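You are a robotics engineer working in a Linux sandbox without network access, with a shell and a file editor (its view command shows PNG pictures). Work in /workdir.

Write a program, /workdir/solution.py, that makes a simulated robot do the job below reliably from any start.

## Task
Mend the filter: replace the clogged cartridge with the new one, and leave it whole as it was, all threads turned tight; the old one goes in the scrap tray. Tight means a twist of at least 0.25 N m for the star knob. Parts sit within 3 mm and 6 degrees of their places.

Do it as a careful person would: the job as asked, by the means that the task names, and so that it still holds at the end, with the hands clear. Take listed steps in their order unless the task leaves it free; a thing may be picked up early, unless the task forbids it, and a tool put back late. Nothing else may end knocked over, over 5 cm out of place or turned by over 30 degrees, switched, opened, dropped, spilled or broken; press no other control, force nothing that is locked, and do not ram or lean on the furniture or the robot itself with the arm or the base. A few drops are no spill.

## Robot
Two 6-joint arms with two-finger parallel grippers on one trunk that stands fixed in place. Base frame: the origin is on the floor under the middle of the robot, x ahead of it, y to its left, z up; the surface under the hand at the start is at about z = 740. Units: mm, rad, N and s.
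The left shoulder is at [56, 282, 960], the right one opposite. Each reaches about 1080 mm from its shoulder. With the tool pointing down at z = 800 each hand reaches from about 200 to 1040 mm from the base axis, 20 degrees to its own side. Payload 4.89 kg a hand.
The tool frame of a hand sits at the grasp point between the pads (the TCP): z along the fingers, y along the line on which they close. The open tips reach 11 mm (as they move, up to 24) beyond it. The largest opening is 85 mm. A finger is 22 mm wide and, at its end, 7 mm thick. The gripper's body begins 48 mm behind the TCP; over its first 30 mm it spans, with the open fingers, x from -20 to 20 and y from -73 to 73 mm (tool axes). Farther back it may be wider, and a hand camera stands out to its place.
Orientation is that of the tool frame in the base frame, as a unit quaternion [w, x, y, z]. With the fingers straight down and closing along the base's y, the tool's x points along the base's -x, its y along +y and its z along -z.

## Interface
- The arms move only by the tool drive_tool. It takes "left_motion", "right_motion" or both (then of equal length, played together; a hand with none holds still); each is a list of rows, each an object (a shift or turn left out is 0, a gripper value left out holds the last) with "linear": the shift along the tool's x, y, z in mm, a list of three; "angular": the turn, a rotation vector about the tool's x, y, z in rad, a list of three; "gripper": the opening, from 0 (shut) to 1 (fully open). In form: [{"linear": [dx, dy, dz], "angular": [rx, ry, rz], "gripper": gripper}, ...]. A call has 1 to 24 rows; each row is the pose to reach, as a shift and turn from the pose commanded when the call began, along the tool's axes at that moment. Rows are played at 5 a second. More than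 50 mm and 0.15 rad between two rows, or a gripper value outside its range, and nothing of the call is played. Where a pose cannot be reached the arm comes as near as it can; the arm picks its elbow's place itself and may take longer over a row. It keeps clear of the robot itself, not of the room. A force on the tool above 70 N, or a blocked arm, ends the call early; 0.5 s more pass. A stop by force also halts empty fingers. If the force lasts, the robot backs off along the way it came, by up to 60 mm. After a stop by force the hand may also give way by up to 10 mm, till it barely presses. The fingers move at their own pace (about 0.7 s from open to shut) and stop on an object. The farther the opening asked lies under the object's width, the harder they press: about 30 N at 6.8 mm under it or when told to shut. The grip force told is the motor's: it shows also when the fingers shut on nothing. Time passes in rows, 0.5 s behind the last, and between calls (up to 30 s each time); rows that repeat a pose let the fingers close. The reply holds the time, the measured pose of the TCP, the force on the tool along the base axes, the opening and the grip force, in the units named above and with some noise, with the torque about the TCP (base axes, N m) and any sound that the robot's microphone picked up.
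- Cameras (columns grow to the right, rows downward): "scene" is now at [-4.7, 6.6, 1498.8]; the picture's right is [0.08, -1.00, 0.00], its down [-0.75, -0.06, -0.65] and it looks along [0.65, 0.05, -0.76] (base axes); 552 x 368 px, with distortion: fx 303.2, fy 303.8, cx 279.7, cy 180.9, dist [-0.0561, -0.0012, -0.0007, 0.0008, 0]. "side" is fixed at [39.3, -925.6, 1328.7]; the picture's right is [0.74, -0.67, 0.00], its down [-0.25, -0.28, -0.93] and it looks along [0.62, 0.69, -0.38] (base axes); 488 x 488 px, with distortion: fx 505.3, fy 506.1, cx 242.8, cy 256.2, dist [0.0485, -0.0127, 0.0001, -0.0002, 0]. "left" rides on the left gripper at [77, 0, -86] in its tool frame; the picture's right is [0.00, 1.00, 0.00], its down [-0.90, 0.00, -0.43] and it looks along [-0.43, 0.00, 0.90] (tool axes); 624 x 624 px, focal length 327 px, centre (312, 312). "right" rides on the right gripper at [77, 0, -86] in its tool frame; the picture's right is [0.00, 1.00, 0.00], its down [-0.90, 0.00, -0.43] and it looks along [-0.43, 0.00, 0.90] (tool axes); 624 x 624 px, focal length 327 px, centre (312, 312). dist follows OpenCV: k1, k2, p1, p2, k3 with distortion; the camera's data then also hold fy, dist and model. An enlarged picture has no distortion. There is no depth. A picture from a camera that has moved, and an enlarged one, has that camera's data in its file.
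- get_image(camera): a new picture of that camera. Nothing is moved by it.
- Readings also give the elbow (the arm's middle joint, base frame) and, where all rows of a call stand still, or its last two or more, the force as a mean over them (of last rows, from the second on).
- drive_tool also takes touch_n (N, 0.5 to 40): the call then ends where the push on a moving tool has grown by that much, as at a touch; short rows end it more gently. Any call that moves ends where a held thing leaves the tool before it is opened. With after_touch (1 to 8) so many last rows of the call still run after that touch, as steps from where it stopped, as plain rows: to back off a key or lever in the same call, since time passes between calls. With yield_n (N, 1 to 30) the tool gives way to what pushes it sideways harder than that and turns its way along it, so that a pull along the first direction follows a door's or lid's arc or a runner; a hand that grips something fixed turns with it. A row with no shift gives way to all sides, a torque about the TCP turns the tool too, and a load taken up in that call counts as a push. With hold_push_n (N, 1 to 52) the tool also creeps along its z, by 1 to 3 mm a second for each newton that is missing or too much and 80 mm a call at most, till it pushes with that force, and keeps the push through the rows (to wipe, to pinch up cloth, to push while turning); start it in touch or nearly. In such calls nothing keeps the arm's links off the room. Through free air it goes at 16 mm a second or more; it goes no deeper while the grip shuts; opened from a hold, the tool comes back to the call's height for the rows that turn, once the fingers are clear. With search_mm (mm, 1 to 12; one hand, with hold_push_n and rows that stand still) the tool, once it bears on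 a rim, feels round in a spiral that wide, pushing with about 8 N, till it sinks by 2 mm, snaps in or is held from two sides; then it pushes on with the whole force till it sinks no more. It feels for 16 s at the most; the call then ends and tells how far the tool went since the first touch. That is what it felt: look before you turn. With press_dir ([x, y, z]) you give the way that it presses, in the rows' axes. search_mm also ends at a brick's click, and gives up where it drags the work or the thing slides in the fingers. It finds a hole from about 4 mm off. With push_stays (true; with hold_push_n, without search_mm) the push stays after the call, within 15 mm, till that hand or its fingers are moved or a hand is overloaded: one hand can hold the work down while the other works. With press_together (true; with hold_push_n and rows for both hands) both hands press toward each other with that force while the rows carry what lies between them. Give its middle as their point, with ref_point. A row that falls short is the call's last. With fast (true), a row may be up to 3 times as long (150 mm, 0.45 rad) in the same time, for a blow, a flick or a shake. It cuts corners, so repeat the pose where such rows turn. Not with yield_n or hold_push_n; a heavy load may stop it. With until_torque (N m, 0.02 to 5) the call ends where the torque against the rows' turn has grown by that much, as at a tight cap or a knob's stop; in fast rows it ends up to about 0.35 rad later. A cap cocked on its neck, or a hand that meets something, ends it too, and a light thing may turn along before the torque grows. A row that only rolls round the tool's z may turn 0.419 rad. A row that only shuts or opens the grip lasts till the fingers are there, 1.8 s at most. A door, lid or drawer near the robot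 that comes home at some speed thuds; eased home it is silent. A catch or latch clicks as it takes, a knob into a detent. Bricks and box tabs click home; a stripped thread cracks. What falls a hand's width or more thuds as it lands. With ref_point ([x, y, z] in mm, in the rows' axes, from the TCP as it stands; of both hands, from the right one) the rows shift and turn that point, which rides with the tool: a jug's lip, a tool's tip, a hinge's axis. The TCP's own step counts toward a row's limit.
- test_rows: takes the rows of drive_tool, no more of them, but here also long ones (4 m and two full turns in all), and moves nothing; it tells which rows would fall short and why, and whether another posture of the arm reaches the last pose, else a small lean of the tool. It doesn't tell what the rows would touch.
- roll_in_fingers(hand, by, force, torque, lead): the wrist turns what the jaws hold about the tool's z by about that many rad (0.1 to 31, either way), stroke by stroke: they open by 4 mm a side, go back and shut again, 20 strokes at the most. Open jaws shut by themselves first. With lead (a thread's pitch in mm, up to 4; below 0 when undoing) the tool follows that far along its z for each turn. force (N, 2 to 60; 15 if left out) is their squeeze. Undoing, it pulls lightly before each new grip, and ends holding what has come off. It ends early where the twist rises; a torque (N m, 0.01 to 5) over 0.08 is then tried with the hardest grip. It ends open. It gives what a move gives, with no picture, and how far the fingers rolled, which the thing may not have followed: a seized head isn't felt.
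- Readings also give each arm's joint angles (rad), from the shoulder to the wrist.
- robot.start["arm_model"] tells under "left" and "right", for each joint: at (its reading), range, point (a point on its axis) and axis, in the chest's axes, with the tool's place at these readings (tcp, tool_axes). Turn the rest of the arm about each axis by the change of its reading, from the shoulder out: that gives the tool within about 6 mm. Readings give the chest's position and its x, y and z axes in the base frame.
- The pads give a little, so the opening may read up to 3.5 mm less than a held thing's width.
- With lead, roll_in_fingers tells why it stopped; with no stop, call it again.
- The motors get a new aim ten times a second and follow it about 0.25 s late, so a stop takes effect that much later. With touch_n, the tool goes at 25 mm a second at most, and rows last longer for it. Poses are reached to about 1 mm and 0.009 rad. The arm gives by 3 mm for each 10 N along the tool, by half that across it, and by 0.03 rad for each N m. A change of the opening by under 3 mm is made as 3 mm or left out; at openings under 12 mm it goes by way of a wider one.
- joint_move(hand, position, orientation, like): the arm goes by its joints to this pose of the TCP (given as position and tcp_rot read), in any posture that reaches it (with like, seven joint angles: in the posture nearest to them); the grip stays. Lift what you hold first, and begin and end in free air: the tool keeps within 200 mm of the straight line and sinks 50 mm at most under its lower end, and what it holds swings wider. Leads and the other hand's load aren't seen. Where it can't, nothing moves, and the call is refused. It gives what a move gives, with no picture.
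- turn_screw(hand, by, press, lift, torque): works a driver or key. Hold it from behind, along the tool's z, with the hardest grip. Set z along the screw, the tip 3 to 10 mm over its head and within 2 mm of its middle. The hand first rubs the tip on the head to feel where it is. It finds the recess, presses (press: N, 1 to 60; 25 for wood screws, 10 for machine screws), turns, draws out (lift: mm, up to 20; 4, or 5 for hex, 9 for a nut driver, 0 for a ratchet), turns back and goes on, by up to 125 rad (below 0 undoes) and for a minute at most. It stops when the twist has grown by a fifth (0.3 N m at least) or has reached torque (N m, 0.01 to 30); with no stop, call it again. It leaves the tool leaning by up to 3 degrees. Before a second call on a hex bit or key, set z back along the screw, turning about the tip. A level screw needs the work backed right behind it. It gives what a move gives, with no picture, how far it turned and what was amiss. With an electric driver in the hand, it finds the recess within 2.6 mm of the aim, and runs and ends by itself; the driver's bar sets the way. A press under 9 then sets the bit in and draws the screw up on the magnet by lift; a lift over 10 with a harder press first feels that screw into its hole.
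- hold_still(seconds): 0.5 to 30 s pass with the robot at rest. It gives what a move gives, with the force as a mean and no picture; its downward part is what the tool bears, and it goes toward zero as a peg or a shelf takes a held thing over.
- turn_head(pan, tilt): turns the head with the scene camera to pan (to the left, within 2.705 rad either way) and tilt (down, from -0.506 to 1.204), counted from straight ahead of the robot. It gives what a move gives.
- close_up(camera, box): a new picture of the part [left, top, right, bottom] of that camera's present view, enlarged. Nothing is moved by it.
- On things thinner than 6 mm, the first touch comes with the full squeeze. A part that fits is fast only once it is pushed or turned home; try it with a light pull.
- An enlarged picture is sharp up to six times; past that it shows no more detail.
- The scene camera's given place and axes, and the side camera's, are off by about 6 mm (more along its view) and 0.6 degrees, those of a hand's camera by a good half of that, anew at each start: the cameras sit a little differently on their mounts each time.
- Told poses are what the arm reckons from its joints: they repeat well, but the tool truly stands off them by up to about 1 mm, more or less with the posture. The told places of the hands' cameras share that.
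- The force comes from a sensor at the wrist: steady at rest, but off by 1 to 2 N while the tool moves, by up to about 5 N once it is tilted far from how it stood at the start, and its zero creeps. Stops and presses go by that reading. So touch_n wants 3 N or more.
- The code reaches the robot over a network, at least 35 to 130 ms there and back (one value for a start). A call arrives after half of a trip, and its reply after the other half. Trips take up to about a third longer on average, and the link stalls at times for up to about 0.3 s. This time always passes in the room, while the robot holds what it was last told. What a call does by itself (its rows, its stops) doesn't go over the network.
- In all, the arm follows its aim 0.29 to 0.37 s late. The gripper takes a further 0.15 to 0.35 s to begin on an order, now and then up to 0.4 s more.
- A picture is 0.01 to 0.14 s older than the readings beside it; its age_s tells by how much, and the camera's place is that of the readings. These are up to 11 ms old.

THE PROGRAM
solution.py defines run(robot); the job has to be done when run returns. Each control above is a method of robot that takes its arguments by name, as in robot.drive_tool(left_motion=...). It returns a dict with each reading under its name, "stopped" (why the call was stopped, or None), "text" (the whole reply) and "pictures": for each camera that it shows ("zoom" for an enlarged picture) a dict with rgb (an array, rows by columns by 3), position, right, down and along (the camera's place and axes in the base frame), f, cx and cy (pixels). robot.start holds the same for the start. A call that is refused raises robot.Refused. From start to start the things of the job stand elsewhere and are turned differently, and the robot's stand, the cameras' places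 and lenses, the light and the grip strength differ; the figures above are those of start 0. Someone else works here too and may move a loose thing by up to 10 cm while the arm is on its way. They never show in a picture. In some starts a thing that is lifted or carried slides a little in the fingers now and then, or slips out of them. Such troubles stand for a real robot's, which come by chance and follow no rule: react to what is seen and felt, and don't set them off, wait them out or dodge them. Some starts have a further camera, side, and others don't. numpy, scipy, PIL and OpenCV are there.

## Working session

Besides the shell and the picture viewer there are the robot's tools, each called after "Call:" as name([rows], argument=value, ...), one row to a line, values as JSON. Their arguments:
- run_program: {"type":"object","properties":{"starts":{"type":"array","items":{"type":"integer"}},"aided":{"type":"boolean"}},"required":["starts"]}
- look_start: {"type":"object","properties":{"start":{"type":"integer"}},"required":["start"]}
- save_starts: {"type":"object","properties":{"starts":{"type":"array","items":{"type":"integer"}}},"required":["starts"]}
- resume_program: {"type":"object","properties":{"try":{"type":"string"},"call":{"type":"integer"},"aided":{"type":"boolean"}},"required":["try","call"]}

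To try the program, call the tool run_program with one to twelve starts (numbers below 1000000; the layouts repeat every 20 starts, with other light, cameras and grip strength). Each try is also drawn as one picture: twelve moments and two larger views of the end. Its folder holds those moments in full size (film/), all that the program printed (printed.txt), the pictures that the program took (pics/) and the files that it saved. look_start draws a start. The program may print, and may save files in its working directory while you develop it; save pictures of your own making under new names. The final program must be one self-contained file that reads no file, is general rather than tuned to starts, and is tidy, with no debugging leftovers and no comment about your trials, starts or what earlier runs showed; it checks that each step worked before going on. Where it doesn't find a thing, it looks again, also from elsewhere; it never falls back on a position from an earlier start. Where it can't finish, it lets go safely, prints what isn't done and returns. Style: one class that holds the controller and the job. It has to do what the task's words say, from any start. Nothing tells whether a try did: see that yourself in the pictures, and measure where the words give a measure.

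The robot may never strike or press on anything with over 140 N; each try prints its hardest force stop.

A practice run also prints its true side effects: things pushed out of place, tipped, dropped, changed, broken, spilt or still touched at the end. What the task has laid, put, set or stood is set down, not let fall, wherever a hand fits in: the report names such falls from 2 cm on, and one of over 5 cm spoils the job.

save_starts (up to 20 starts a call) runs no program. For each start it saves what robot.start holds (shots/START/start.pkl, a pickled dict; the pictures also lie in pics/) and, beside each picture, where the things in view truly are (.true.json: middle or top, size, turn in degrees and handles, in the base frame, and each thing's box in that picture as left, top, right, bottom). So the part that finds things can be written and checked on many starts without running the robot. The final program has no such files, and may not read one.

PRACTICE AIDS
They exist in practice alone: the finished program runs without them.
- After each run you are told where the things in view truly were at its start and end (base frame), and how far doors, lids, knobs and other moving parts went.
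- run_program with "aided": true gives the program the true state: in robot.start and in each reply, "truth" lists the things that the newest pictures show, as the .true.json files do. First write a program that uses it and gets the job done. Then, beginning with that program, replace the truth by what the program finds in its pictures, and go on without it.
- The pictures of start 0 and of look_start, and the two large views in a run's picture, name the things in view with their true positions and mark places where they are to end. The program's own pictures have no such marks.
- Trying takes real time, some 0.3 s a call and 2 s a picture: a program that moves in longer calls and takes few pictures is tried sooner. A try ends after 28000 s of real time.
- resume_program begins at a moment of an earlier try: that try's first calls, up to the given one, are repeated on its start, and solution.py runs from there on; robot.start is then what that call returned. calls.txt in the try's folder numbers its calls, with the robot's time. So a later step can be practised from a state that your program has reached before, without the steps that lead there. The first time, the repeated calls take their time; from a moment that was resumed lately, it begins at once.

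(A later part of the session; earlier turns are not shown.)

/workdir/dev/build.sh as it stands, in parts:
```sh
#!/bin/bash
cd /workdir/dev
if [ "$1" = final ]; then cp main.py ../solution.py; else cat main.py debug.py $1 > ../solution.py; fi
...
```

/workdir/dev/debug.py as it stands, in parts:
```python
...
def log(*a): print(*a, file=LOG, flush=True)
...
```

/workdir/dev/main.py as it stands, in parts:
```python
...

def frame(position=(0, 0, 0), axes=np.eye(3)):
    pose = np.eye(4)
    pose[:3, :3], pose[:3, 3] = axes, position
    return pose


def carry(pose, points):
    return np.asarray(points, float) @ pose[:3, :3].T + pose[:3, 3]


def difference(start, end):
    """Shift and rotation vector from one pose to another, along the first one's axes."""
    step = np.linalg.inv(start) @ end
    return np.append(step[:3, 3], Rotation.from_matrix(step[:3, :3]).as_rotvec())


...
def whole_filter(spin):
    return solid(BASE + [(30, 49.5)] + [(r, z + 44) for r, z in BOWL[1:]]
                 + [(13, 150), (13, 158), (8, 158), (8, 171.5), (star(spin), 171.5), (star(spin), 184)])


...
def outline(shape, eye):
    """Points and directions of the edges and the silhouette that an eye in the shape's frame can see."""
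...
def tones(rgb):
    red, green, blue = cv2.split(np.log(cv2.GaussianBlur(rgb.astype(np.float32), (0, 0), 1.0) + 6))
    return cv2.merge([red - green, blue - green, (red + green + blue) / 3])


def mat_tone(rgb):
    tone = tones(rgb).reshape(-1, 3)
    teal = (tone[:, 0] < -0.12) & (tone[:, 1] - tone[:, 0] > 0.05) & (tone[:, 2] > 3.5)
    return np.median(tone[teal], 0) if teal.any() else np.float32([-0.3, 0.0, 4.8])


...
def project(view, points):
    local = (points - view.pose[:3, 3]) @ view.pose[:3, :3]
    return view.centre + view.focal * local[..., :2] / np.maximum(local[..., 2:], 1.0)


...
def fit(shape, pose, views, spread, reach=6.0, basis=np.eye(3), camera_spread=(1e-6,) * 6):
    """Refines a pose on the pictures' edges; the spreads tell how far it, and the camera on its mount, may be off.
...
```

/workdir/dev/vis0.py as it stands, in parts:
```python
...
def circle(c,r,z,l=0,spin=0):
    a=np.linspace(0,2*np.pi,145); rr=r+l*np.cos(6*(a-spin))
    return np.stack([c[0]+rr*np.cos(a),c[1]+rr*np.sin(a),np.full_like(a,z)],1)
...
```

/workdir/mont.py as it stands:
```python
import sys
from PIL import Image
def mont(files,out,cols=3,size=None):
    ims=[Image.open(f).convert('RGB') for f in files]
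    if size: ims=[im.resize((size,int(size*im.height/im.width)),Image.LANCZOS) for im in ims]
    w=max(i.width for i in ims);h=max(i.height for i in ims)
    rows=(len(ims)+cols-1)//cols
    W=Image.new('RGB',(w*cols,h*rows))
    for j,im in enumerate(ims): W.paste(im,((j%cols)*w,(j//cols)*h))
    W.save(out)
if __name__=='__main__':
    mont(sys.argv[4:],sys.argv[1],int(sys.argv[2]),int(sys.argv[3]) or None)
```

```bash
cd /workdir; for k in 1 7 13 16 18 19 2 3; do echo "== $k"; cut -c1-230 runs/016_start$k/log.txt; done
```

```text
== 1
  filter right [792.8   51.94 734.14] yaw -0.000 err [2.8  1.94] edges [np.float64(0.48), np.float64(0.35), np.float64(0.38)] mount [0. 0. 0. 0. 0. 0.] n 7
  filter right [790.85  48.57 740.45] yaw -0.001 err [ 0.85 -1.43] edges [np.float64(0.53), np.float64(0.54), np.float64(0.54)] mount [-2.83  0.86 -5.69 -0.81  4.16 -6.72] n 18
  filter left [788.17  44.5  740.4 ] yaw -1.575 err [-1.83 -5.5 ] edges [np.float64(0.47), np.float64(0.4), np.float64(0.4)] mount [0. 0. 0. 0. 0. 0.] n 23
  filter left [789.59  46.74 739.64] yaw -1.576 err [-0.41 -3.26] edges [np.float64(0.49), np.float64(0.37), np.float64(0.38)] mount [ 4.87  1.31  3.28 10.69 -6.11  0.54] n 34
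 find scrap tray t 78.7 n 34 left
 inspect scrap tray [824.   340.   754.64] t 87.8 n 38 left
    fit scrap tray 2 OK edges 0.56 fill 0.71 [819.04 327.75 753.37] lean 0.009 err [-0.96 -2.25 -1.63] tilt 0 n 42 cpu 0.3
 find new cartridge t 95.0 n 42 left
 inspect new cartridge [708.   -76.   768.64] t 101.5 n 45 left
    fit new cartridge 3 OK edges 0.49 fill 0.96 [703.47 -74.71 766.29] lean 3.136 err [-0.53 -2.71 -2.71] tilt 0 n 53 cpu 0.9
  plan star knob bench -> ('left', array([789.59,  46.74, 927.64,  -0.31,   0.  ]), np.float64(56.0), 'bench', 0.0) cpu 0.1
  plan new cartridge bench -> ('left', array([703.47, -74.71, 791.64,  -0.49,   0.  ]), np.float64(62.0), 'bench', 0.0) cpu 0.1
END t 119.9 calls 53 cpu 12
== 7
  filter left [ 639.34 -103.82  734.71] yaw -1.567 err [-0.66 -3.82] edges [np.float64(0.34), np.float64(0.31), np.float64(0.35)] mount [0. 0. 0. 0. 0. 0.] n 7
  filter left [ 640.8  -102.19  740.18] yaw -1.580 err [ 0.8  -2.19] edges [np.float64(0.46), np.float64(0.39), np.float64(0.39)] mount [ 3.45  3.5  -3.04  9.37 -8.23  7.58] n 18
  filter right [ 639.19 -103.63  739.35] yaw -1.561 err [-0.81 -3.63] edges [np.float64(0.33), np.float64(0.24), np.float64(0.27)] mount [0. 0. 0. 0. 0. 0.] n 23
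  filter right [ 641.74 -101.42  740.85] yaw -1.547 err [ 1.74 -1.42] edges [np.float64(0.45), np.float64(0.41), np.float64(0.39)] mount [ 0.09  3.79  1.85 10.08  2.17 -0.  ] n 34
 find scrap tray t 76.9 n 34 right
 inspect scrap tray [676.   200.   755.18] t 85.7 n 38 left
    fit scrap tray 2 OK edges 0.47 fill 0.75 [670.19 178.44 752.78] lean 0.007 err [ 0.19 -1.56 -2.22] tilt 0 n 42 cpu 0.3
 find new cartridge t 92.8 n 42 left
 inspect new cartridge [ 560.   -320.    769.18] t 99.1 n 45 left
    fit new cartridge 3 OK edges 0.57 fill 0.98 [ 550.23 -331.84  765.66] lean 0.005 err [ 1.23 -1.84 -3.34] tilt 0 n 52 cpu 0.9
  plan star knob bench -> ('right', array([ 641.74, -101.42,  928.85,    0.3 ,    0.  ]), np.float64(56.0), 'bench', 0.0) cpu 0.1
  plan new cartridge bench -> ('right', array([ 550.23, -331.84,  792.85,   -0.09,    0.  ]), np.float64(62.0), 'bench', 0.0) cpu 0.1
END t 112.9 calls 52 cpu 13
== 13
  filter right [744.18  -1.86 739.71] yaw -1.570 err [ 4.18 -1.86] edges [np.float64(0.46), np.float64(0.37), np.float64(0.38)] mount [0. 0. 0. 0. 0. 0.] n 7
  filter right [741.28  -0.29 740.55] yaw -1.583 err [ 1.28 -0.29] edges [np.float64(0.53), np.float64(0.46), np.float64(0.45)] mount [ 0.88 -0.6   2.13  7.29  2.96  1.45] n 18
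  filter left [741.34   1.57 736.75] yaw -1.573 err [1.34 1.57] edges [np.float64(0.3), np.float64(0.24), np.float64(0.27)] mount [0. 0. 0. 0. 0. 0.] n 23
  filter left [741.85  -1.6  740.98] yaw -1.597 err [ 1.85 -1.6 ] edges [np.float64(0.43), np.float64(0.37), np.float64(0.37)] mount [-2.12  3.06  7.03 17.14 -6.68 -2.8 ] n 34
 find scrap tray t 79.7 n 34 left
 inspect scrap tray [788.   292.   755.98] t 89.4 n 38 left
 inspect scrap tray [784.   212.   755.98] t 93.6 n 40 left
    fit scrap tray 2 OK edges 0.46 fill 0.84 [770.14 275.93 753.17] lean 0.026 err [ 0.14 -4.07 -1.83] tilt 0 n 44 cpu 0.4
 find new cartridge t 101.4 n 44 left
 inspect new cartridge [ 792.   -120.    769.98] t 109.2 n 47 left
    fit new cartridge 3 OK edges 0.71 fill 0.96 [ 793.26 -130.    767.46] lean 3.134 err [ 1.26 -0.   -1.54] tilt 0 n 54 cpu 0.7
  plan star knob bench -> ('right', array([741.85,  -1.6 , 928.98,   0.38,   0.  ]), np.float64(56.0), 'bench', 0.0) cpu 0.1
  plan new cartridge bench -> ('right', array([ 790.95, -130.48,  792.19,    0.21,    0.3 ]), np.float64(62.0), 'bench', 0.3) cpu 0.1
END t 125.4 calls 54 cpu 12
== 16
  filter left [745.38 -48.47 731.29] yaw -1.571 err [5.38 1.53] edges [np.float64(0.44), np.float64(0.33), np.float64(0.35)] mount [0. 0. 0. 0. 0. 0.] n 7
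  filter left [740.52 -48.74 740.02] yaw -1.575 err [0.52 1.26] edges [np.float64(0.52), np.float64(0.42), np.float64(0.43)] mount [-0.3   3.42 -7.74  7.67 -8.39  8.8 ] n 18
  filter right [743.66 -46.88 739.39] yaw -1.589 err [3.66 3.12] edges [np.float64(0.47), np.float64(0.33), np.float64(0.35)] mount [0. 0. 0. 0. 0. 0.] n 23
  filter right [739.79 -49.2  739.95] yaw -1.570 err [-0.21  0.8 ] edges [np.float64(0.54), np.float64(0.46), np.float64(0.45)] mount [ 0.91 -3.92 -3.49  0.85 -2.86 -2.34] n 34
 find scrap tray t 81.7 n 34 right
 inspect scrap tray [788.   232.   755.02] t 91.7 n 38 left
 inspect scrap tray [788.   148.   755.02] t 91.7 n 38 left
    fit scrap tray 2 OK edges 0.52 fill 0.84 [771.1  232.91 753.63] lean 0.004 err [ 1.1   2.91 -1.37] tilt 0 n 43 cpu 0.4
 find new cartridge t 102.2 n 43 left
 inspect new cartridge [ 688.   -260.    769.02] t 111.4 n 47 left
    fit new cartridge 3 OK edges 0.72 fill 0.96 [ 679.23 -249.05  768.51] lean 0.001 err [-0.77  0.95 -0.49] tilt 0 n 54 cpu 0.7
  plan star knob bench -> ('right', array([739.79, -49.2 , 927.95,   0.33,   0.  ]), np.float64(56.0), 'bench', 0.0) cpu 0.1
  plan new cartridge bench -> ('right', array([ 679.23, -249.05,  791.95,    0.06,    0.  ]), np.float64(62.0), 'bench', 0.0) cpu 0.1
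END t 127.4 calls 54 cpu 12
== 18
  filter left [691.63 -97.54 738.48] yaw -1.583 err [1.63 2.46] edges [np.float64(0.46), np.float64(0.38), np.float64(0.39)] mount [0. 0. 0. 0. 0. 0.] n 7
  filter left [692.05 -98.73 741.13] yaw -1.583 err [2.05 1.27] edges [np.float64(0.48), np.float64(0.4), np.float64(0.41)] mount [ 1.84  2.9   2.36 10.54 -9.44  4.89] n 18
  filter right [ 692.75 -100.39  736.24] yaw -1.533 err [ 2.75 -0.39] edges [np.float64(0.45), np.float64(0.28), np.float64(0.37)] mount [0. 0. 0. 0. 0. 0.] n 23
  filter right [690.37 -98.5  740.91] yaw -1.579 err [0.37 1.5 ] edges [np.float64(0.48), np.float64(0.41), np.float64(0.41)] mount [ 2.24  1.57 -3.83  8.17  2.11  7.44] n 34
 find scrap tray t 74.5 n 34 right
 inspect scrap tray [732.   184.   756.13] t 83.9 n 38 left
    fit scrap tray 2 OK edges 0.58 fill 0.85 [723.25 180.92 753.2 ] lean 0.021 err [ 3.25  0.92 -1.8 ] tilt 0 n 42 cpu 0.3
 find new cartridge t 92.0 n 42 left
 inspect new cartridge [ 688.   -188.    770.13] t 98.7 n 45 left
    fit new cartridge 3 OK edges 0.65 fill 0.96 [ 674.82 -185.84  768.33] lean 3.139 err [-0.18  1.16 -0.67] tilt 0 n 52 cpu 1.0
  plan star knob bench -> ('right', array([690.37, -98.5 , 928.91,   0.28,   0.  ]), np.float64(56.0), 'bench', 0.0) cpu 0.1
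  plan new cartridge bench -> ('right', array([ 674.82, -185.84,  800.66,    0.68,    0.  ]), np.float64(62.0), 'bench', 0.0) cpu 0.1
END t 114.7 calls 52 cpu 13
== 19
  filter right [741.09  47.63 735.43] yaw -1.562 err [ 1.09 -2.37] edges [np.float64(0.49), np.float64(0.37), np.float64(0.4)] mount [0. 0. 0. 0. 0. 0.] n 7
  filter right [738.99  48.76 740.72] yaw -1.570 err [-1.01 -1.24] edges [np.float64(0.53), np.float64(0.46), np.float64(0.45)] mount [ 1.87  2.84 -2.35  7.72  1.01 -1.24] n 18
  filter left [737.5   50.4  739.87] yaw -1.570 err [-2.5  0.4] edges [np.float64(0.33), np.float64(0.25), np.float64(0.29)] mount [0. 0. 0. 0. 0. 0.] n 23
  filter left [739.    50.4  740.62] yaw -1.583 err [-1.   0.4] edges [np.float64(0.43), np.float64(0.39), np.float64(0.4)] mount [ 0.32  2.25  1.76 10.77  0.36 -2.89] n 34
 find scrap tray t 77.8 n 34 left
 inspect scrap tray [784.   348.   755.62] t 86.8 n 38 left
 inspect scrap tray [788.   268.   755.62] t 90.6 n 40 left
    fit scrap tray 2 OK edges 0.43 fill 0.77 [768.29 329.49 753.56] lean 0.031 err [-1.71 -0.51 -1.44] tilt 0 n 44 cpu 0.3
 find new cartridge t 98.2 n 44 left
 inspect new cartridge [652.   -32.   769.62] t 105.3 n 47 left
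    fit new cartridge 3 OK edges 0.50 fill 0.95 [644.71 -39.01 766.09] lean 0.013 err [-1.29 -0.01 -2.91] tilt 0 n 55 cpu 0.7
  plan star knob bench -> ('left', array([739.  ,  50.4 , 928.62,  -0.32,   0.  ]), np.float64(56.0), 'bench', 0.0) cpu 0.1
  plan new cartridge bench -> ('left', array([644.71, -39.01, 792.62,  -0.48,   0.  ]), np.float64(62.0), 'bench', 0.0) cpu 0.1
END t 123.3 calls 55 cpu 13
== 2
  filter left [790.72 -96.98 734.53] yaw -0.003 err [0.72 3.02] edges [np.float64(0.34), np.float64(0.32), np.float64(0.34)] mount [0. 0. 0. 0. 0. 0.] n 7
  filter left [789.76 -99.81 740.04] yaw 0.008 err [-0.24  0.19] edges [np.float64(0.5), np.float64(0.51), np.float64(0.5)] mount [-4.68  1.56 -3.33 -3.76  6.31 -4.6 ] n 17
  filter right [790.85 -92.92 739.15] yaw -0.007 err [0.85 7.08] edges [np.float64(0.28), np.float64(0.28), np.float64(0.28)] mount [0. 0. 0. 0. 0. 0.] n 22
  filter right [789.46 -97.83 740.11] yaw 0.001 err [-0.54  2.17] edges [np.float64(0.47), np.float64(0.48), np.float64(0.48)] mount [-4.26 -0.8  -5.66 -0.94 -0.78 -3.26] n 33
 find scrap tray t 73.1 n 33 right
 inspect scrap tray [808.   196.   755.04] t 82.4 n 37 left
    fit scrap tray 2 OK edges 0.57 fill 0.83 [822.46 179.49 754.45] lean 0.021 err [ 2.46 -0.51 -0.55] tilt 0 n 41 cpu 0.3
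 find new cartridge t 90.4 n 41 left
 inspect new cartridge [328.   320.   769.04] t 97.7 n 44 left
    fit new cartridge 2 NONE edges 0.16 fill 0.87 [328.44 221.9  792.88] lean 0.361 err [-596.56  298.9    23.88] tilt 0 n 48 cpu 0.6
 inspect new cartridge [388.   520.   769.04] t 105.8 n 48 left
    fit new cartridge 2 NONE edges 0.17 fill 1.00 [339.22 420.19 744.83] lean 1.639 err [-585.78  497.19  -24.17] tilt 0 n 52 cpu 0.5
 inspect new cartridge [ 384.   -668.    769.04] t 115.7 n 52 left
    fit new cartridge 3 NONE edges 0.18 fill 0.84 [ 444.   -737.41  760.66] lean 1.016 err [-481.   -660.41   -8.34] tilt 0 n 60 cpu 1.0
 inspect new cartridge [789.76 -99.81 740.04] t 130.5 n 60 right
    fit new cartridge 3 NONE edges 0.26 fill 0.65 [ 768.7  -122.89  747.43] lean 1.004 err [-156.3   -45.89  -21.57] tilt 0 n 68 cpu 1.0
 inspect new cartridge [822.46 179.49 740.04] t 150.5 n 68 right
    fit new cartridge 3 NONE edges 0.12 fill 0.23 [866.6  142.78 921.42] lean 0.985 err [-58.4  219.78 152.42] tilt 0 n 78 cpu 0.9
 inspect new cartridge [ 824.   -280.    769.11] t 188.7 n 82 right
    fit new cartridge 3 NONE edges 0.20 fill 0.98 [ 844.64 -283.41  742.05] lean 1.137 err [ -80.36 -206.41  -26.95] tilt 0 n 88 cpu 0.9
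 inspect new cartridge [ 344.   -376.    769.11] t 200.1 n 88 right
    fit new cartridge 2 NONE edges 0.23 fill 0.94 [ 331.19 -433.54  754.96] lean 1.523 err [-593.81 -356.54  -14.04] tilt 0 n 92 cpu 0.6
 inspect new cartridge [ 896.   -240.    769.11] t 210.5 n 92 right
    fit new cartridge 3 NONE edges 0.20 fill 0.86 [ 829.75 -279.71  747.33] lean 0.488 err [ -95.25 -202.71  -21.67] tilt 0 n 98 cpu 1.0
 inspect new cartridge [920.   -84.   769.11] t 226.2 n 100 right
    fit new cartridge 3 OK edges 0.63 fill 0.98 [924.36 -75.01 769.01] lean 0.006 err [-0.64  1.99  0.01] tilt 0 n 106 cpu 0.8
  plan star knob bench -> ('right', array([789.46, -97.83, 928.11,   0.25,   0.  ]), np.float64(56.0), 'bench', 0.0) cpu 0.1
  plan new cartridge bench -> ('right', array([921.02, -74.03, 795.36,  -0.28,   0.45]), np.float64(62.0), 'bench', 0.45) cpu 0.2
END t 237.5 calls 106 cpu 30
== 3
  filter right [740.25  51.05 734.41] yaw -1.561 err [0.25 1.05] edges [np.float64(0.47), np.float64(0.34), np.float64(0.37)] mount [0. 0. 0. 0. 0. 0.] n 7
  filter right [739.59  50.65 740.28] yaw -1.562 err [-0.41  0.65] edges [np.float64(0.46), np.float64(0.42), np.float64(0.41)] mount [-0.22  2.93 -3.48  6.72  3.59 -4.03] n 18
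  filter left [741.4   49.16 737.08] yaw -1.572 err [ 1.4  -0.84] edges [np.float64(0.42), np.float64(0.34), np.float64(0.29)] mount [0. 0. 0. 0. 0. 0.] n 23
  filter left [740.21  50.68 740.04] yaw -1.573 err [0.21 0.68] edges [np.float64(0.5), np.float64(0.38), np.float64(0.41)] mount [ 1.31  0.8  -0.06 10.38 -1.43 -0.62] n 34
 find scrap tray t 79.9 n 34 left
 inspect scrap tray [808.   344.   755.04] t 89.1 n 38 left
 inspect scrap tray [812.   264.   755.04] t 89.1 n 38 left
 inspect scrap tray [808.   424.   755.04] t 94.5 n 40 left
 inspect scrap tray [739.59  50.65 740.28] t 101.5 n 43 left
    fit scrap tray 3 NONE edges 0.17 fill 0.08 [774.22  47.4  754.31] lean 0.007 err [   4.22 -282.6    -0.69] tilt 0 n 50 cpu 0.6
 inspect scrap tray [760.   256.   755.28] t 140.8 n 60 right
    fit scrap tray 3 OK edges 0.54 fill 0.74 [769.62 330.51 753.09] lean 0.010 err [-0.38  0.51 -1.91] tilt 0 n 69 cpu 0.5
 find new cartridge t 158.3 n 69 left
 inspect new cartridge [572.    48.   769.04] t 166.1 n 72 left
    fit new cartridge 3 OK edges 0.66 fill 0.97 [550.19  44.12 766.68] lean 0.011 err [-0.81  1.12 -2.32] tilt 0 n 80 cpu 0.8
  plan star knob bench -> ('left', array([740.21,  50.68, 928.04,  -0.32,   0.  ]), np.float64(56.0), 'bench', 0.0) cpu 0.1
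  plan new cartridge bench -> ('left', array([550.19,  44.12, 792.04,  -0.44,   0.  ]), np.float64(62.0), 'bench', 0.0) cpu 0.1
END t 183.6 calls 80 cpu 18
```

```bash
cd /workdir; for k in 5 9 10 12; do echo "== $k"; sed 's/np.float64//g' runs/016_start$k/log.txt | cut -c1-170 | head -40; done; ls runs/016_start1/pics | head -50; cat shots/1/pics/000_scene.true.json | head -c 1800
```

```text
== 5
  filter left [ 794.1  -148.64  733.65] yaw -1.567 err [4.1  1.36] edges [(0.42), (0.3), (0.33)] mount [0. 0. 0. 0. 0. 0.] n 7
  filter left [ 791.47 -150.08  739.89] yaw -1.573 err [ 1.47 -0.08] edges [(0.51), (0.43), (0.43)] mount [-1.21  2.23 -2.06  6.27 -5.92  9.97] n 17
  filter right [ 789.52 -148.85  738.73] yaw -1.576 err [-0.48  1.15] edges [(0.37), (0.27), (0.3)] mount [0. 0. 0. 0. 0. 0.] n 22
  filter right [ 790.79 -149.66  740.46] yaw -1.574 err [0.79 0.34] edges [(0.43), (0.39), (0.4)] mount [-1.06  3.27  0.06 10.21 -0.55 -0.3 ] n 33
 find scrap tray t 68.2 n 33 right
 inspect scrap tray [844.   136.   754.89] t 77.2 n 37 left
 inspect scrap tray [844.    56.   754.89] t 82.4 n 39 left
 inspect scrap tray [ 791.47 -150.08  739.89] t 85.7 n 41 left
    fit scrap tray 3 NONE edges 0.23 fill 0.06 [ 824.69 -156.11  754.54] lean 0.003 err [   4.69 -286.11   -0.46] tilt 0 n 51 cpu 0.6
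 inspect scrap tray [804.   132.   755.46] t 124.0 n 57 right
    fit scrap tray 2 OK edges 0.54 fill 0.75 [820.97 129.51 753.42] lean 0.002 err [ 0.97 -0.49 -1.58] tilt 0 n 63 cpu 0.4
 find new cartridge t 138.1 n 63 left
 inspect new cartridge [340.   400.   768.89] t 145.8 n 66 left
    fit new cartridge 2 NONE edges 0.15 fill 0.92 [427.38 468.5  847.45] lean 1.558 err [-377.62  504.5    78.45] tilt 0 n 70 cpu 0.6
 inspect new cartridge [336.   288.   768.89] t 153.4 n 70 left
    fit new cartridge 2 NONE edges 0.13 fill 0.86 [315.31 187.1  844.56] lean 0.514 err [-489.69  223.1    75.56] tilt 0 n 74 cpu 0.5
 inspect new cartridge [396.   476.   768.89] t 161.0 n 74 left
    fit new cartridge 2 NONE edges 0.23 fill 0.79 [471.44 476.5  783.52] lean 1.576 err [-333.56  512.5    14.52] tilt 0 n 78 cpu 0.6
 inspect new cartridge [ 791.47 -150.08  739.89] t 170.5 n 78 left
    fit new cartridge 3 NONE edges 0.25 fill 0.65 [ 770.07 -175.78  743.29] lean 1.001 err [ -34.93 -139.78  -25.71] tilt 0 n 87 cpu 1.0
 inspect new cartridge [820.97 129.51 739.89] t 191.3 n 87 right
    fit new cartridge 3 NONE edges 0.11 fill 0.43 [881.73  56.21 912.84] lean 1.515 err [ 76.73  92.21 143.84] tilt 0 n 97 cpu 1.0
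 inspect new cartridge [ 948.   -544.    769.46] t 227.4 n 101 right
    fit new cartridge 3 NONE edges 0.27 fill 0.70 [ 957.66 -542.06  742.24] lean 1.683 err [ 152.66 -506.06  -26.76] tilt 0 n 107 cpu 1.0
 inspect new cartridge [ 920.   -168.    769.46] t 238.1 n 107 right
    fit new cartridge 3 NONE edges 0.19 fill 0.95 [ 922.82 -173.27  750.04] lean 1.529 err [ 117.82 -137.27  -18.96] tilt 0 n 113 cpu 1.0
 inspect new cartridge [ 344.   -380.    769.46] t 249.8 n 113 right
    fit new cartridge 2 NONE edges 0.16 fill 0.88 [ 339.38 -285.6   742.89] lean 0.089 err [-465.62 -249.6   -26.11] tilt 0 n 118 cpu 0.6
 inspect new cartridge [ 944.   -764.    769.46] t 267.1 n 120 right
    fit new cartridge 3 NONE edges 0.20 fill 0.57 [ 856.23 -796.74  743.47] lean 1.071 err [  51.23 -760.74  -25.53] tilt 0 n 126 cpu 1.0
 inspect new cartridge [800.   -40.   769.46] t 285.6 n 129 right
    fit new cartridge 3 OK edges 0.59 fill 0.97 [805.07 -36.06 766.95] lean 0.011 err [ 0.07 -0.06 -2.05] tilt 0 n 136 cpu 0.9
  plan star knob bench -> ('right', array([ 790.79, -149.66,  928.46,    0.18,    0.  ]), (56.0), 'bench', 0.0) cpu 0.1
  plan new cartridge bench -> ('right', array([805.07, -36.06, 792.46,   0.32,   0.  ]), (62.0), 'bench', 0.0) cpu 0.1
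END t 299.8 calls 136 cpu 36
== 9
  filter left [614.79 -39.35 736.96] yaw 0.416 err [-25.21  10.65] edges [(0.19), (0.19), (0.17)] mount [0. 0. 0. 0. 0. 0.] n 7
  filter right [638.48 -42.61 737.28] yaw -1.579 err [-1.52  7.39] edges [(0.23), (0.23), (0.24)] mount [0. 0. 0. 0. 0. 0.] n 23
  filter right [762.66 529.78 735.76] yaw 0.528 err [122.66 579.78] edges [(0.16), (0.16), (0.16)] mount [0. 0. 0. 0. 0. 0.] n 36
  filter left [713.11 572.51 733.81] yaw -0.037 err [ 73.11 622.51] edges [(0.15), (0.15), (0.15)] mount [0. 0. 0. 0. 0. 0.] n 40
  filter left [541.09 566.65 732.88] yaw 0.573 err [-98.91 616.65] edges [(0.15), (0.14), (0.13)] mount [0. 0. 0. 0. 0. 0.] n 58
  filter left [ 354.27 -610.19  732.38] yaw -0.539 err [-285.73 -560.19] edges [(0.11), (0.12), (0.11)] mount [0. 0. 0. 0. 0. 0.] n 81
Traceback (most recent call last):
  File "solution.py", line 1152, in run
    try: experiment(m)
         ~~~~~~~~~~^^^
  File "solution.py", line 1159, in experiment
    m.survey()
    ~~~~~~~~^^
  File "solution.py", line 403, in survey
    self.measure_filter(spot)
    ~~~~~~~~~~~~~~~~~~~^^^^^^
  File "solution.py", line 972, in measure_filter
    for _ in self.visit(top, offset, options, count)]
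             ~~~~~~~~~~^^^^^^^^^^^^^^^^^^^^^^^^^^^^^
  File "solution.py", line 833, in visit
    self.travel(stance + RAISE * needed)
    ~~~~~~~~~~~^^^^^^^^^^^^^^^^^^^^^^^^^
  File "solution.py", line 1096, in travel
    raise RuntimeError(stop)
RuntimeError: the arm fell short

END t 207.9 calls 84 cpu 15
== 10
  filter right [624.71  37.29 738.24] yaw -1.303 err [-15.29 -12.71] edges [(0.19), (0.18), (0.18)] mount [0. 0. 0. 0. 0. 0.] n 7
  filter left [611.1   65.34 736.9 ] yaw 1.135 err [-28.9   15.34] edges [(0.13), (0.15), (0.19)] mount [0. 0. 0. 0. 0. 0.] n 23
  filter left [ 775.59 -497.76  734.95] yaw 1.067 err [ 135.59 -547.76] edges [(0.16), (0.17), (0.17)] mount [0. 0. 0. 0. 0. 0.] n 36
  filter left [ 729.59 -507.54  736.72] yaw 0.103 err [  89.59 -557.54] edges [(0.14), (0.14), (0.14)] mount [0. 0. 0. 0. 0. 0.] n 49
  filter right [ 771.04 -602.34  736.97] yaw 1.152 err [ 131.04 -652.34] edges [(0.1), (0.09), (0.13)] mount [0. 0. 0. 0. 0. 0.] n 53
  filter right [ 369.77 -593.36  738.23] yaw -1.099 err [-270.23 -643.36] edges [(0.11), (0.11), (0.13)] mount [0. 0. 0. 0. 0. 0.] n 72
  filter left [ 738.49 -387.72  736.59] yaw 1.187 err [  98.49 -437.72] edges [(0.14), (0.14), (0.15)] mount [0. 0. 0. 0. 0. 0.] n 80
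  filter right [ 746.79 -395.9   736.31] yaw -1.547 err [ 106.79 -445.9 ] edges [(0.2), (0.15), (0.15)] mount [0. 0. 0. 0. 0. 0.] n 84
  filter right [ 801.77 -576.43  735.01] yaw -1.506 err [ 161.77 -626.43] edges [(0.11), (0.1), (0.1)] mount [0. 0. 0. 0. 0. 0.] n 106
  filter left [ 760.9  -471.16  738.03] yaw 1.149 err [ 120.9  -521.16] edges [(0.13), (0.14), (0.16)] mount [0. 0. 0. 0. 0. 0.] n 121
  filter right [ 760.52 -401.22  736.94] yaw 0.407 err [ 120.52 -451.22] edges [(0.12), (0.15), (0.13)] mount [0. 0. 0. 0. 0. 0.] n 125
  filter right [618.4   28.42 738.67] yaw 0.015 err [-21.6  -21.58] edges [(0.12), (0.13), (0.13)] mount [0. 0. 0. 0. 0. 0.] n 139
  filter left [609.77  73.27 739.91] yaw -1.572 err [-30.23  23.27] edges [(0.15), (0.14), (0.15)] mount [0. 0. 0. 0. 0. 0.] n 155
  filter left [ 744.22 -387.99  742.37] yaw 1.256 err [ 104.22 -437.99] edges [(0.14), (0.14), (0.14)] mount [0. 0. 0. 0. 0. 0.] n 168
  filter right [ 755.19 -392.92  743.94] yaw 0.693 err [ 115.19 -442.92] edges [(0.19), (0.18), (0.15)] mount [0. 0. 0. 0. 0. 0.] n 172
  filter right [621.38  32.4  744.3 ] yaw -0.417 err [-18.62 -17.6 ] edges [(0.19), (0.16), (0.17)] mount [0. 0. 0. 0. 0. 0.] n 184
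  filter left [610.99  72.69 743.46] yaw -1.568 err [-29.01  22.69] edges [(0.14), (0.14), (0.16)] mount [0. 0. 0. 0. 0. 0.] n 200
  filter right [641.43  48.81 738.54] yaw -1.551 err [ 1.43 -1.19] edges [(0.44), (0.29), (0.4)] mount [0. 0. 0. 0. 0. 0.] n 217
  filter right [639.77  49.08 740.54] yaw -1.571 err [-0.23 -0.92] edges [(0.5), (0.43), (0.43)] mount [-1.16  0.22 -3.24  2.65 11.59  1.75] n 228
  filter left [638.57  51.15 738.36] yaw -1.620 err [-1.43  1.15] edges [(0.43), (0.29), (0.31)] mount [0. 0. 0. 0. 0. 0.] n 233
  filter left [639.97  48.94 739.68] yaw -1.600 err [-0.03 -1.06] edges [(0.45), (0.39), (0.4)] mount [ 0.74  4.51  2.17 11.18 -9.25  0.24] n 244
 find scrap tray t 575.5 n 244 left
 inspect scrap tray [672.   332.   754.68] t 584.9 n 248 left
 inspect scrap tray [684.   252.   754.68] t 588.7 n 250 left
    fit scrap tray 2 OK edges 0.50 fill 0.84 [669.65 326.93 752.69] lean 0.017 err [-0.35 -3.07 -2.31] tilt 0 n 254 cpu 0.4
 find new cartridge t 594.3 n 254 left
 inspect new cartridge [552.   -60.   768.68] t 601.7 n 257 left
    fit new cartridge 3 OK edges 0.51 fill 0.96 [545.91 -54.32 764.03] lean 3.121 err [-1.09 -0.32 -4.97] tilt 0 n 265 cpu 0.9
  plan star knob bench -> ('left', array([639.97,  48.94, 927.68,  -0.37,   0.  ]), (56.0), 'bench', 0.0) cpu 0.1
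  plan new cartridge bench -> ('left', array([545.91, -54.32, 791.68,  -0.57,   0.  ]), (62.0), 'bench', 0.0) cpu 0.1
END t 619.6 calls 265 cpu 63
== 12
  filter right [628.32  40.24 740.22] yaw -0.379 err [-11.68  -9.76] edges [(0.14), (0.17), (0.2)] mount [0. 0. 0. 0. 0. 0.] n 7
  filter left [630.17  62.85 738.45] yaw 0.384 err [-9.83 12.85] edges [(0.23), (0.24), (0.21)] mount [0. 0. 0. 0. 0. 0.] n 21
  filter left [ 655.26 -517.11  739.53] yaw 0.868 err [  15.26 -567.11] edges [(0.14), (0.15), (0.14)] mount [0. 0. 0. 0. 0. 0.] n 34
  filter right [ 676.88 -430.49  738.66] yaw -1.485 err [  36.88 -480.49] edges [(0.16), (0.15), (0.16)] mount [0. 0. 0. 0. 0. 0.] n 38
  filter right [ 506.64 -561.05  736.33] yaw 1.164 err [-133.36 -611.05] edges [(0.09), (0.08), (0.09)] mount [0. 0. 0. 0. 0. 0.] n 58
  filter right [ 758.45 -592.9   735.  ] yaw -0.871 err [ 118.45 -642.9 ] edges [(0.1), (0.12), (0.1)] mount [0. 0. 0. 0. 0. 0.] n 75
  filter right [ 383.16 -589.79  736.84] yaw -1.484 err [-256.84 -639.79] edges [(0.11), (0.12), (0.11)] mount [0. 0. 0. 0. 0. 0.] n 91
  filter left [ 652.74 -388.41  737.19] yaw -0.440 err [  12.74 -438.41] edges [(0.19), (0.19), (0.19)] mount [0. 0. 0. 0. 0. 0.] n 99
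  filter right [ 669.12 -413.98  734.54] yaw -0.556 err [  29.12 -463.98] edges [(0.14), (0.14), (0.14)] mount [0. 0. 0. 0. 0. 0.] n 109
  filter right [ 824.27 -581.37  734.96] yaw -1.133 err [ 184.27 -631.37] edges [(0.12), (0.13), (0.11)] mount [0. 0. 0. 0. 0. 0.] n 129
  filter right [ 679.59 -421.39  734.91] yaw -0.527 err [  39.59 -471.39] edges [(0.16), (0.16), (0.14)] mount [0. 0. 0. 0. 0. 0.] n 143
  filter right [645.63  52.   730.08] yaw -1.569 err [5.63 2.  ] edges [(0.41), (0.3), (0.32)] mount [0. 0. 0. 0. 0. 0.] n 157
  filter right [640.6   51.05 740.98] yaw -1.568 err [0.6  1.05] edges [(0.43), (0.35), (0.35)] mount [  2.06  -0.28 -13.     0.42   2.59   1.82] n 168
  filter left [643.02  49.26 738.82] yaw -1.584 err [ 3.02 -0.74] edges [(0.4), (0.33), (0.33)] mount [0. 0. 0. 0. 0. 0.] n 173
  filter left [639.72  50.88 740.53] yaw -1.566 err [-0.28  0.88] edges [(0.54), (0.47), (0.48)] mount [-0.28 -1.21 -1.73  6.51  2.08 -2.  ] n 184
 find scrap tray t 433.2 n 184 left
 inspect scrap tray [676.   328.   755.53] t 442.3 n 188 left
 inspect scrap tray [680.   248.   755.53] t 446.5 n 190 left
    fit scrap tray 3 OK edges 0.52 fill 0.82 [670.44 331.5  754.38] lean 0.011 err [ 0.44  1.5  -0.62] tilt 0 n 196 cpu 0.6
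 find new cartridge t 453.6 n 196 left
 inspect new cartridge [472.   -36.   769.53] t 461.6 n 199 left
    fit new cartridge 3 OK edges 0.72 fill 0.97 [466.26 -32.66 768.46] lean 3.138 err [-0.74  1.34 -0.54] tilt 0 n 207 cpu 0.6
  plan star knob bench -> ('left', array([639.72,  50.88, 928.53,  -0.37,   0.  ]), (56.0), 'bench', 0.0) cpu 0.1
  plan new cartridge bench -> ('left', array([466.26, -32.66, 792.53,  -0.62,   0.  ]), (62.0), 'bench', 0.0) cpu 0.1
END t 480.3 calls 207 cpu 45
000_left.json
000_left.png
000_right.json
000_right.png
000_scene.json
000_scene.png
000_side.json
000_side.png
005_zoom.json
005_zoom.png
009_zoom.json
009_zoom.png
012_zoom.json
012_zoom.png
014_zoom.json
014_zoom.png
018_zoom.json
018_zoom.png
021_zoom.json
021_zoom.png
023_zoom.json
023_zoom.png
030_zoom.json
030_zoom.png
032_zoom.json
032_zoom.png
035_zoom.json
035_zoom.png
039_zoom.json
039_zoom.png
042_zoom.json
042_zoom.png
044_zoom.json
044_zoom.png
049_zoom.json
049_zoom.png
052_zoom.json
052_zoom.png
054_zoom.json
054_zoom.png
058_zoom.json
058_zoom.png
062_zoom.json
062_zoom.png
065_zoom.json
065_zoom.png
069_zoom.json
069_zoom.png
{"time_s": 0.0, "things": [{"name": "new cartridge", "centre": [704.0, -72.0, 769.0], "size": [46.0, 46.0, 58.0], "yaw": 140.0, "tilt": 0, "foot_top_z": [740.0, 798.0], "box": [334, 197, 350, 217]}, {"name": "filter bowl", "centre": [790.0, 50.0, 837.0], "size": [60.0, 60.0, 106.0], "yaw": -90.0, "tilt": 0, "foot_top_z": [784.0, 890.0], "box": [303, 160, 320, 188]}, {"name": "sealing collar", "centre": [790.0, 50.0, 894.0], "size": [26.0, 26.0, 8.0], "yaw": -90.0, "tilt": 0, "foot_top_z": [890.0, 898.0]}, {"name": "star knob", "centre": [790.0, 50.0, 911.0], "size": [40.0, 38.0, 26.0], "yaw": -90.0, "tilt": 0, "foot_top_z": [898.0, 924.0], "box": [306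, 150, 319, 161]}, {"name": "scrap", "top": [820.0, 330.0, 744.0], "size": [144.0, 114.0], "yaw": -90.0}]}
```

```bash
cd /workdir; python3 mont.py pics/m.png 4 400 $(ls runs/016_start9/pics/*zoom.png | head -8) $(ls runs/016_start1/pics/*zoom.png | head -8)
```

```text
(no output)
```

View /workdir/pics/m.png

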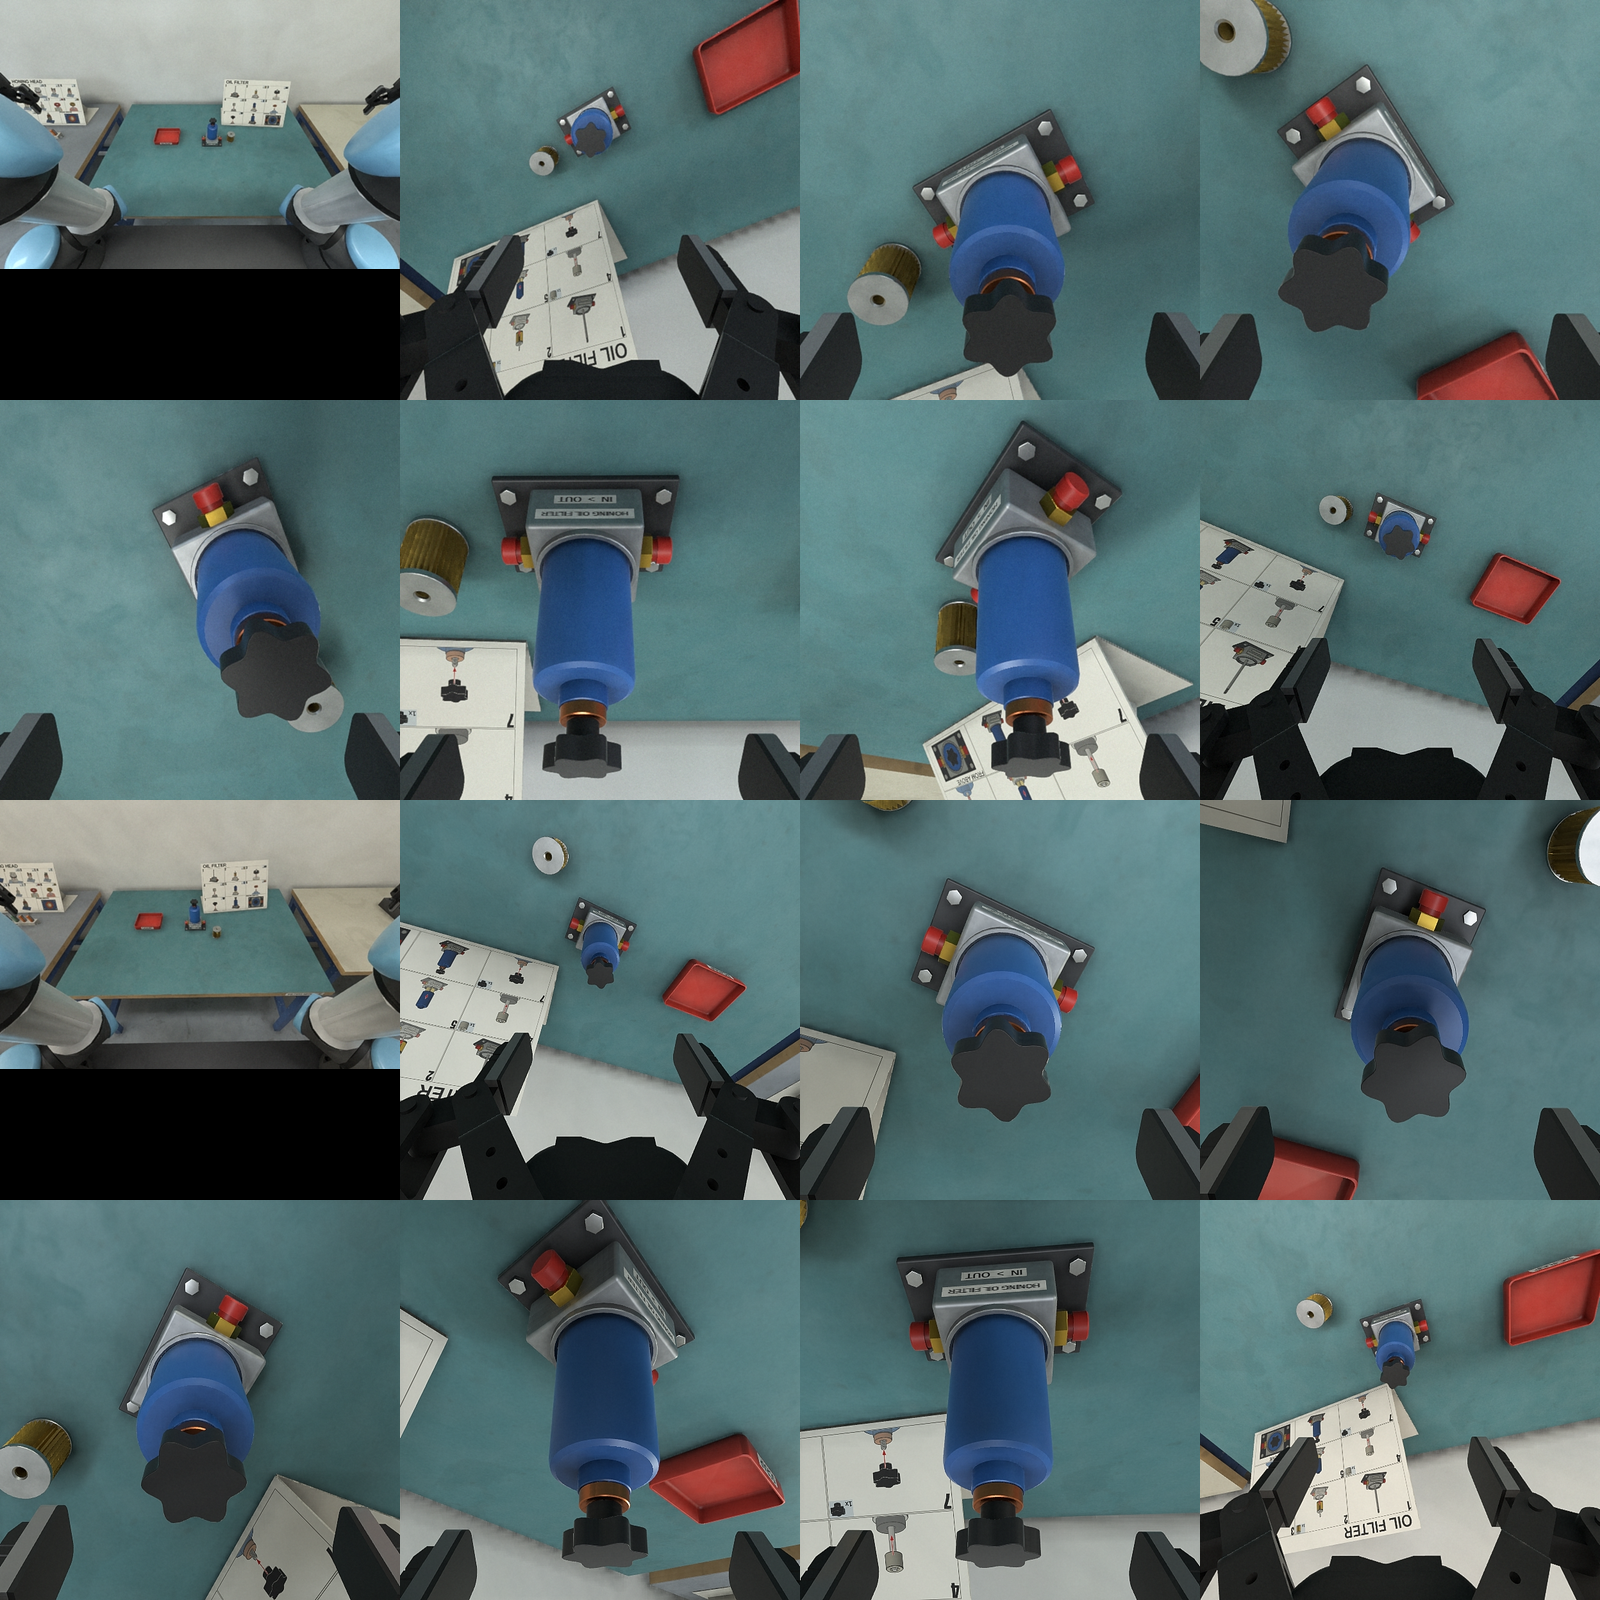

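```bash
cd /workdir/dev; cat > tv.py <<'E'
import json,sys,glob; sys.path.insert(0,'/workdir/dev')
from main import *
import main
from PIL import Image
np.set_printoptions(precision=2,suppress=True,linewidth=200)
def load(path,mount=np.eye(4),tint=None):
    j=json.load(open(path.replace('.png','.json'))); rgb=np.array(Image.open(path).convert('RGB'))
    A=Rotation.from_matrix(np.array([j['right'],j['down'],j['along']]).T).as_matrix()
    told=frame(j['position'],A)
    return Record(camera=j.get('camera'),told=told,pose=told@mount,focal=j['f'],centre=np.array([j['cx'],j['cy']]),rgb=rgb,log=np.log(rgb.astype(np.float32)+15),blurred={},
       tone=tones(rgb)-(mat_tone(rgb) if tint is None else tint),j=j)
def draw(v,items,scale=1.5,crop=False):
    im=cv2.resize(v.rgb,None,fx=scale,fy=scale,interpolation=cv2.INTER_CUBIC); U=[]
    for shape,pose in items:
        P,_=outline(shape,carry(np.linalg.inv(pose),v.pose[:3,3]))
        for u in project(v,carry(pose,P))*scale-0.5:
            if abs(u).max()<1e4: cv2.circle(im,(int(u[0]*16),int(u[1]*16)),18,(255,0,255),-1,cv2.LINE_AA,4); U.append(u)
    if crop and U:
        U=np.array(U); c=(U.min(0)+U.max(0))/2; r=int((U.max(0)-U.min(0)).max()*0.58)+5
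        im=cv2.resize(cv2.getRectSubPix(im,(2*r,2*r),tuple(c)),(crop,crop),interpolation=cv2.INTER_AREA if 2*r>crop else cv2.INTER_CUBIC)
    return im
def tile(ims,cols,out='/workdir/pics/m.png'):
    ims=list(ims)+[np.zeros_like(ims[0])]*(-len(ims)%cols)
    Image.fromarray(np.vstack([np.hstack(ims[i:i+cols]) for i in range(0,len(ims),cols)])).save(out)
def truth(k,name='filter bowl'):
    for f in glob.glob(f'/workdir/shots/{k%20}/pics/*.true.json'):
        for t in json.load(open(f))['things']:
            if t['name']==name: return np.array(t.get('centre') or t['top'])
E
cat ../runs/016_start1/pics/012_zoom.json; cat > t8.py <<'E'
from tv import *
k=1; F=sorted(glob.glob(f'../runs/016_start{k}/pics/*zoom.png'))[2:7]
V=[load(f) for f in F]; c=truth(k)
r=[(*fit(whole_filter(s),frame((*c[:2],740)),V,(6,6,.7,.002,.002,.2),9.,camera_spread=(4,4,4,.007,.007,.007)),s) for s in (0,.35,-.35)]
p,e,m,s=max(r,key=lambda x:x[1]); print(p[:3,3],e,difference(np.eye(4),m))
for v in V: v.pose=v.told@m
tile([draw(V[i],[(whole_filter(s),p)],2,800) for i in (0,1,3,4)],2)
E
python3 t8.py
```

```text
{"position": [722.3, 20.0, 1048.7], "right": [-0.4021, 0.9156, -0.0012], "down": [0.825, 0.3629, 0.4331], "along": [0.3969, 0.1732, -0.9014], "f": 607.8, "cx": 312.0, "cy": 384.4, "age_s": 0.024}[790.87  48.57 740.47] 0.540881117240971 [-2.75  0.72 -5.71 -0.    0.   -0.01]
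```

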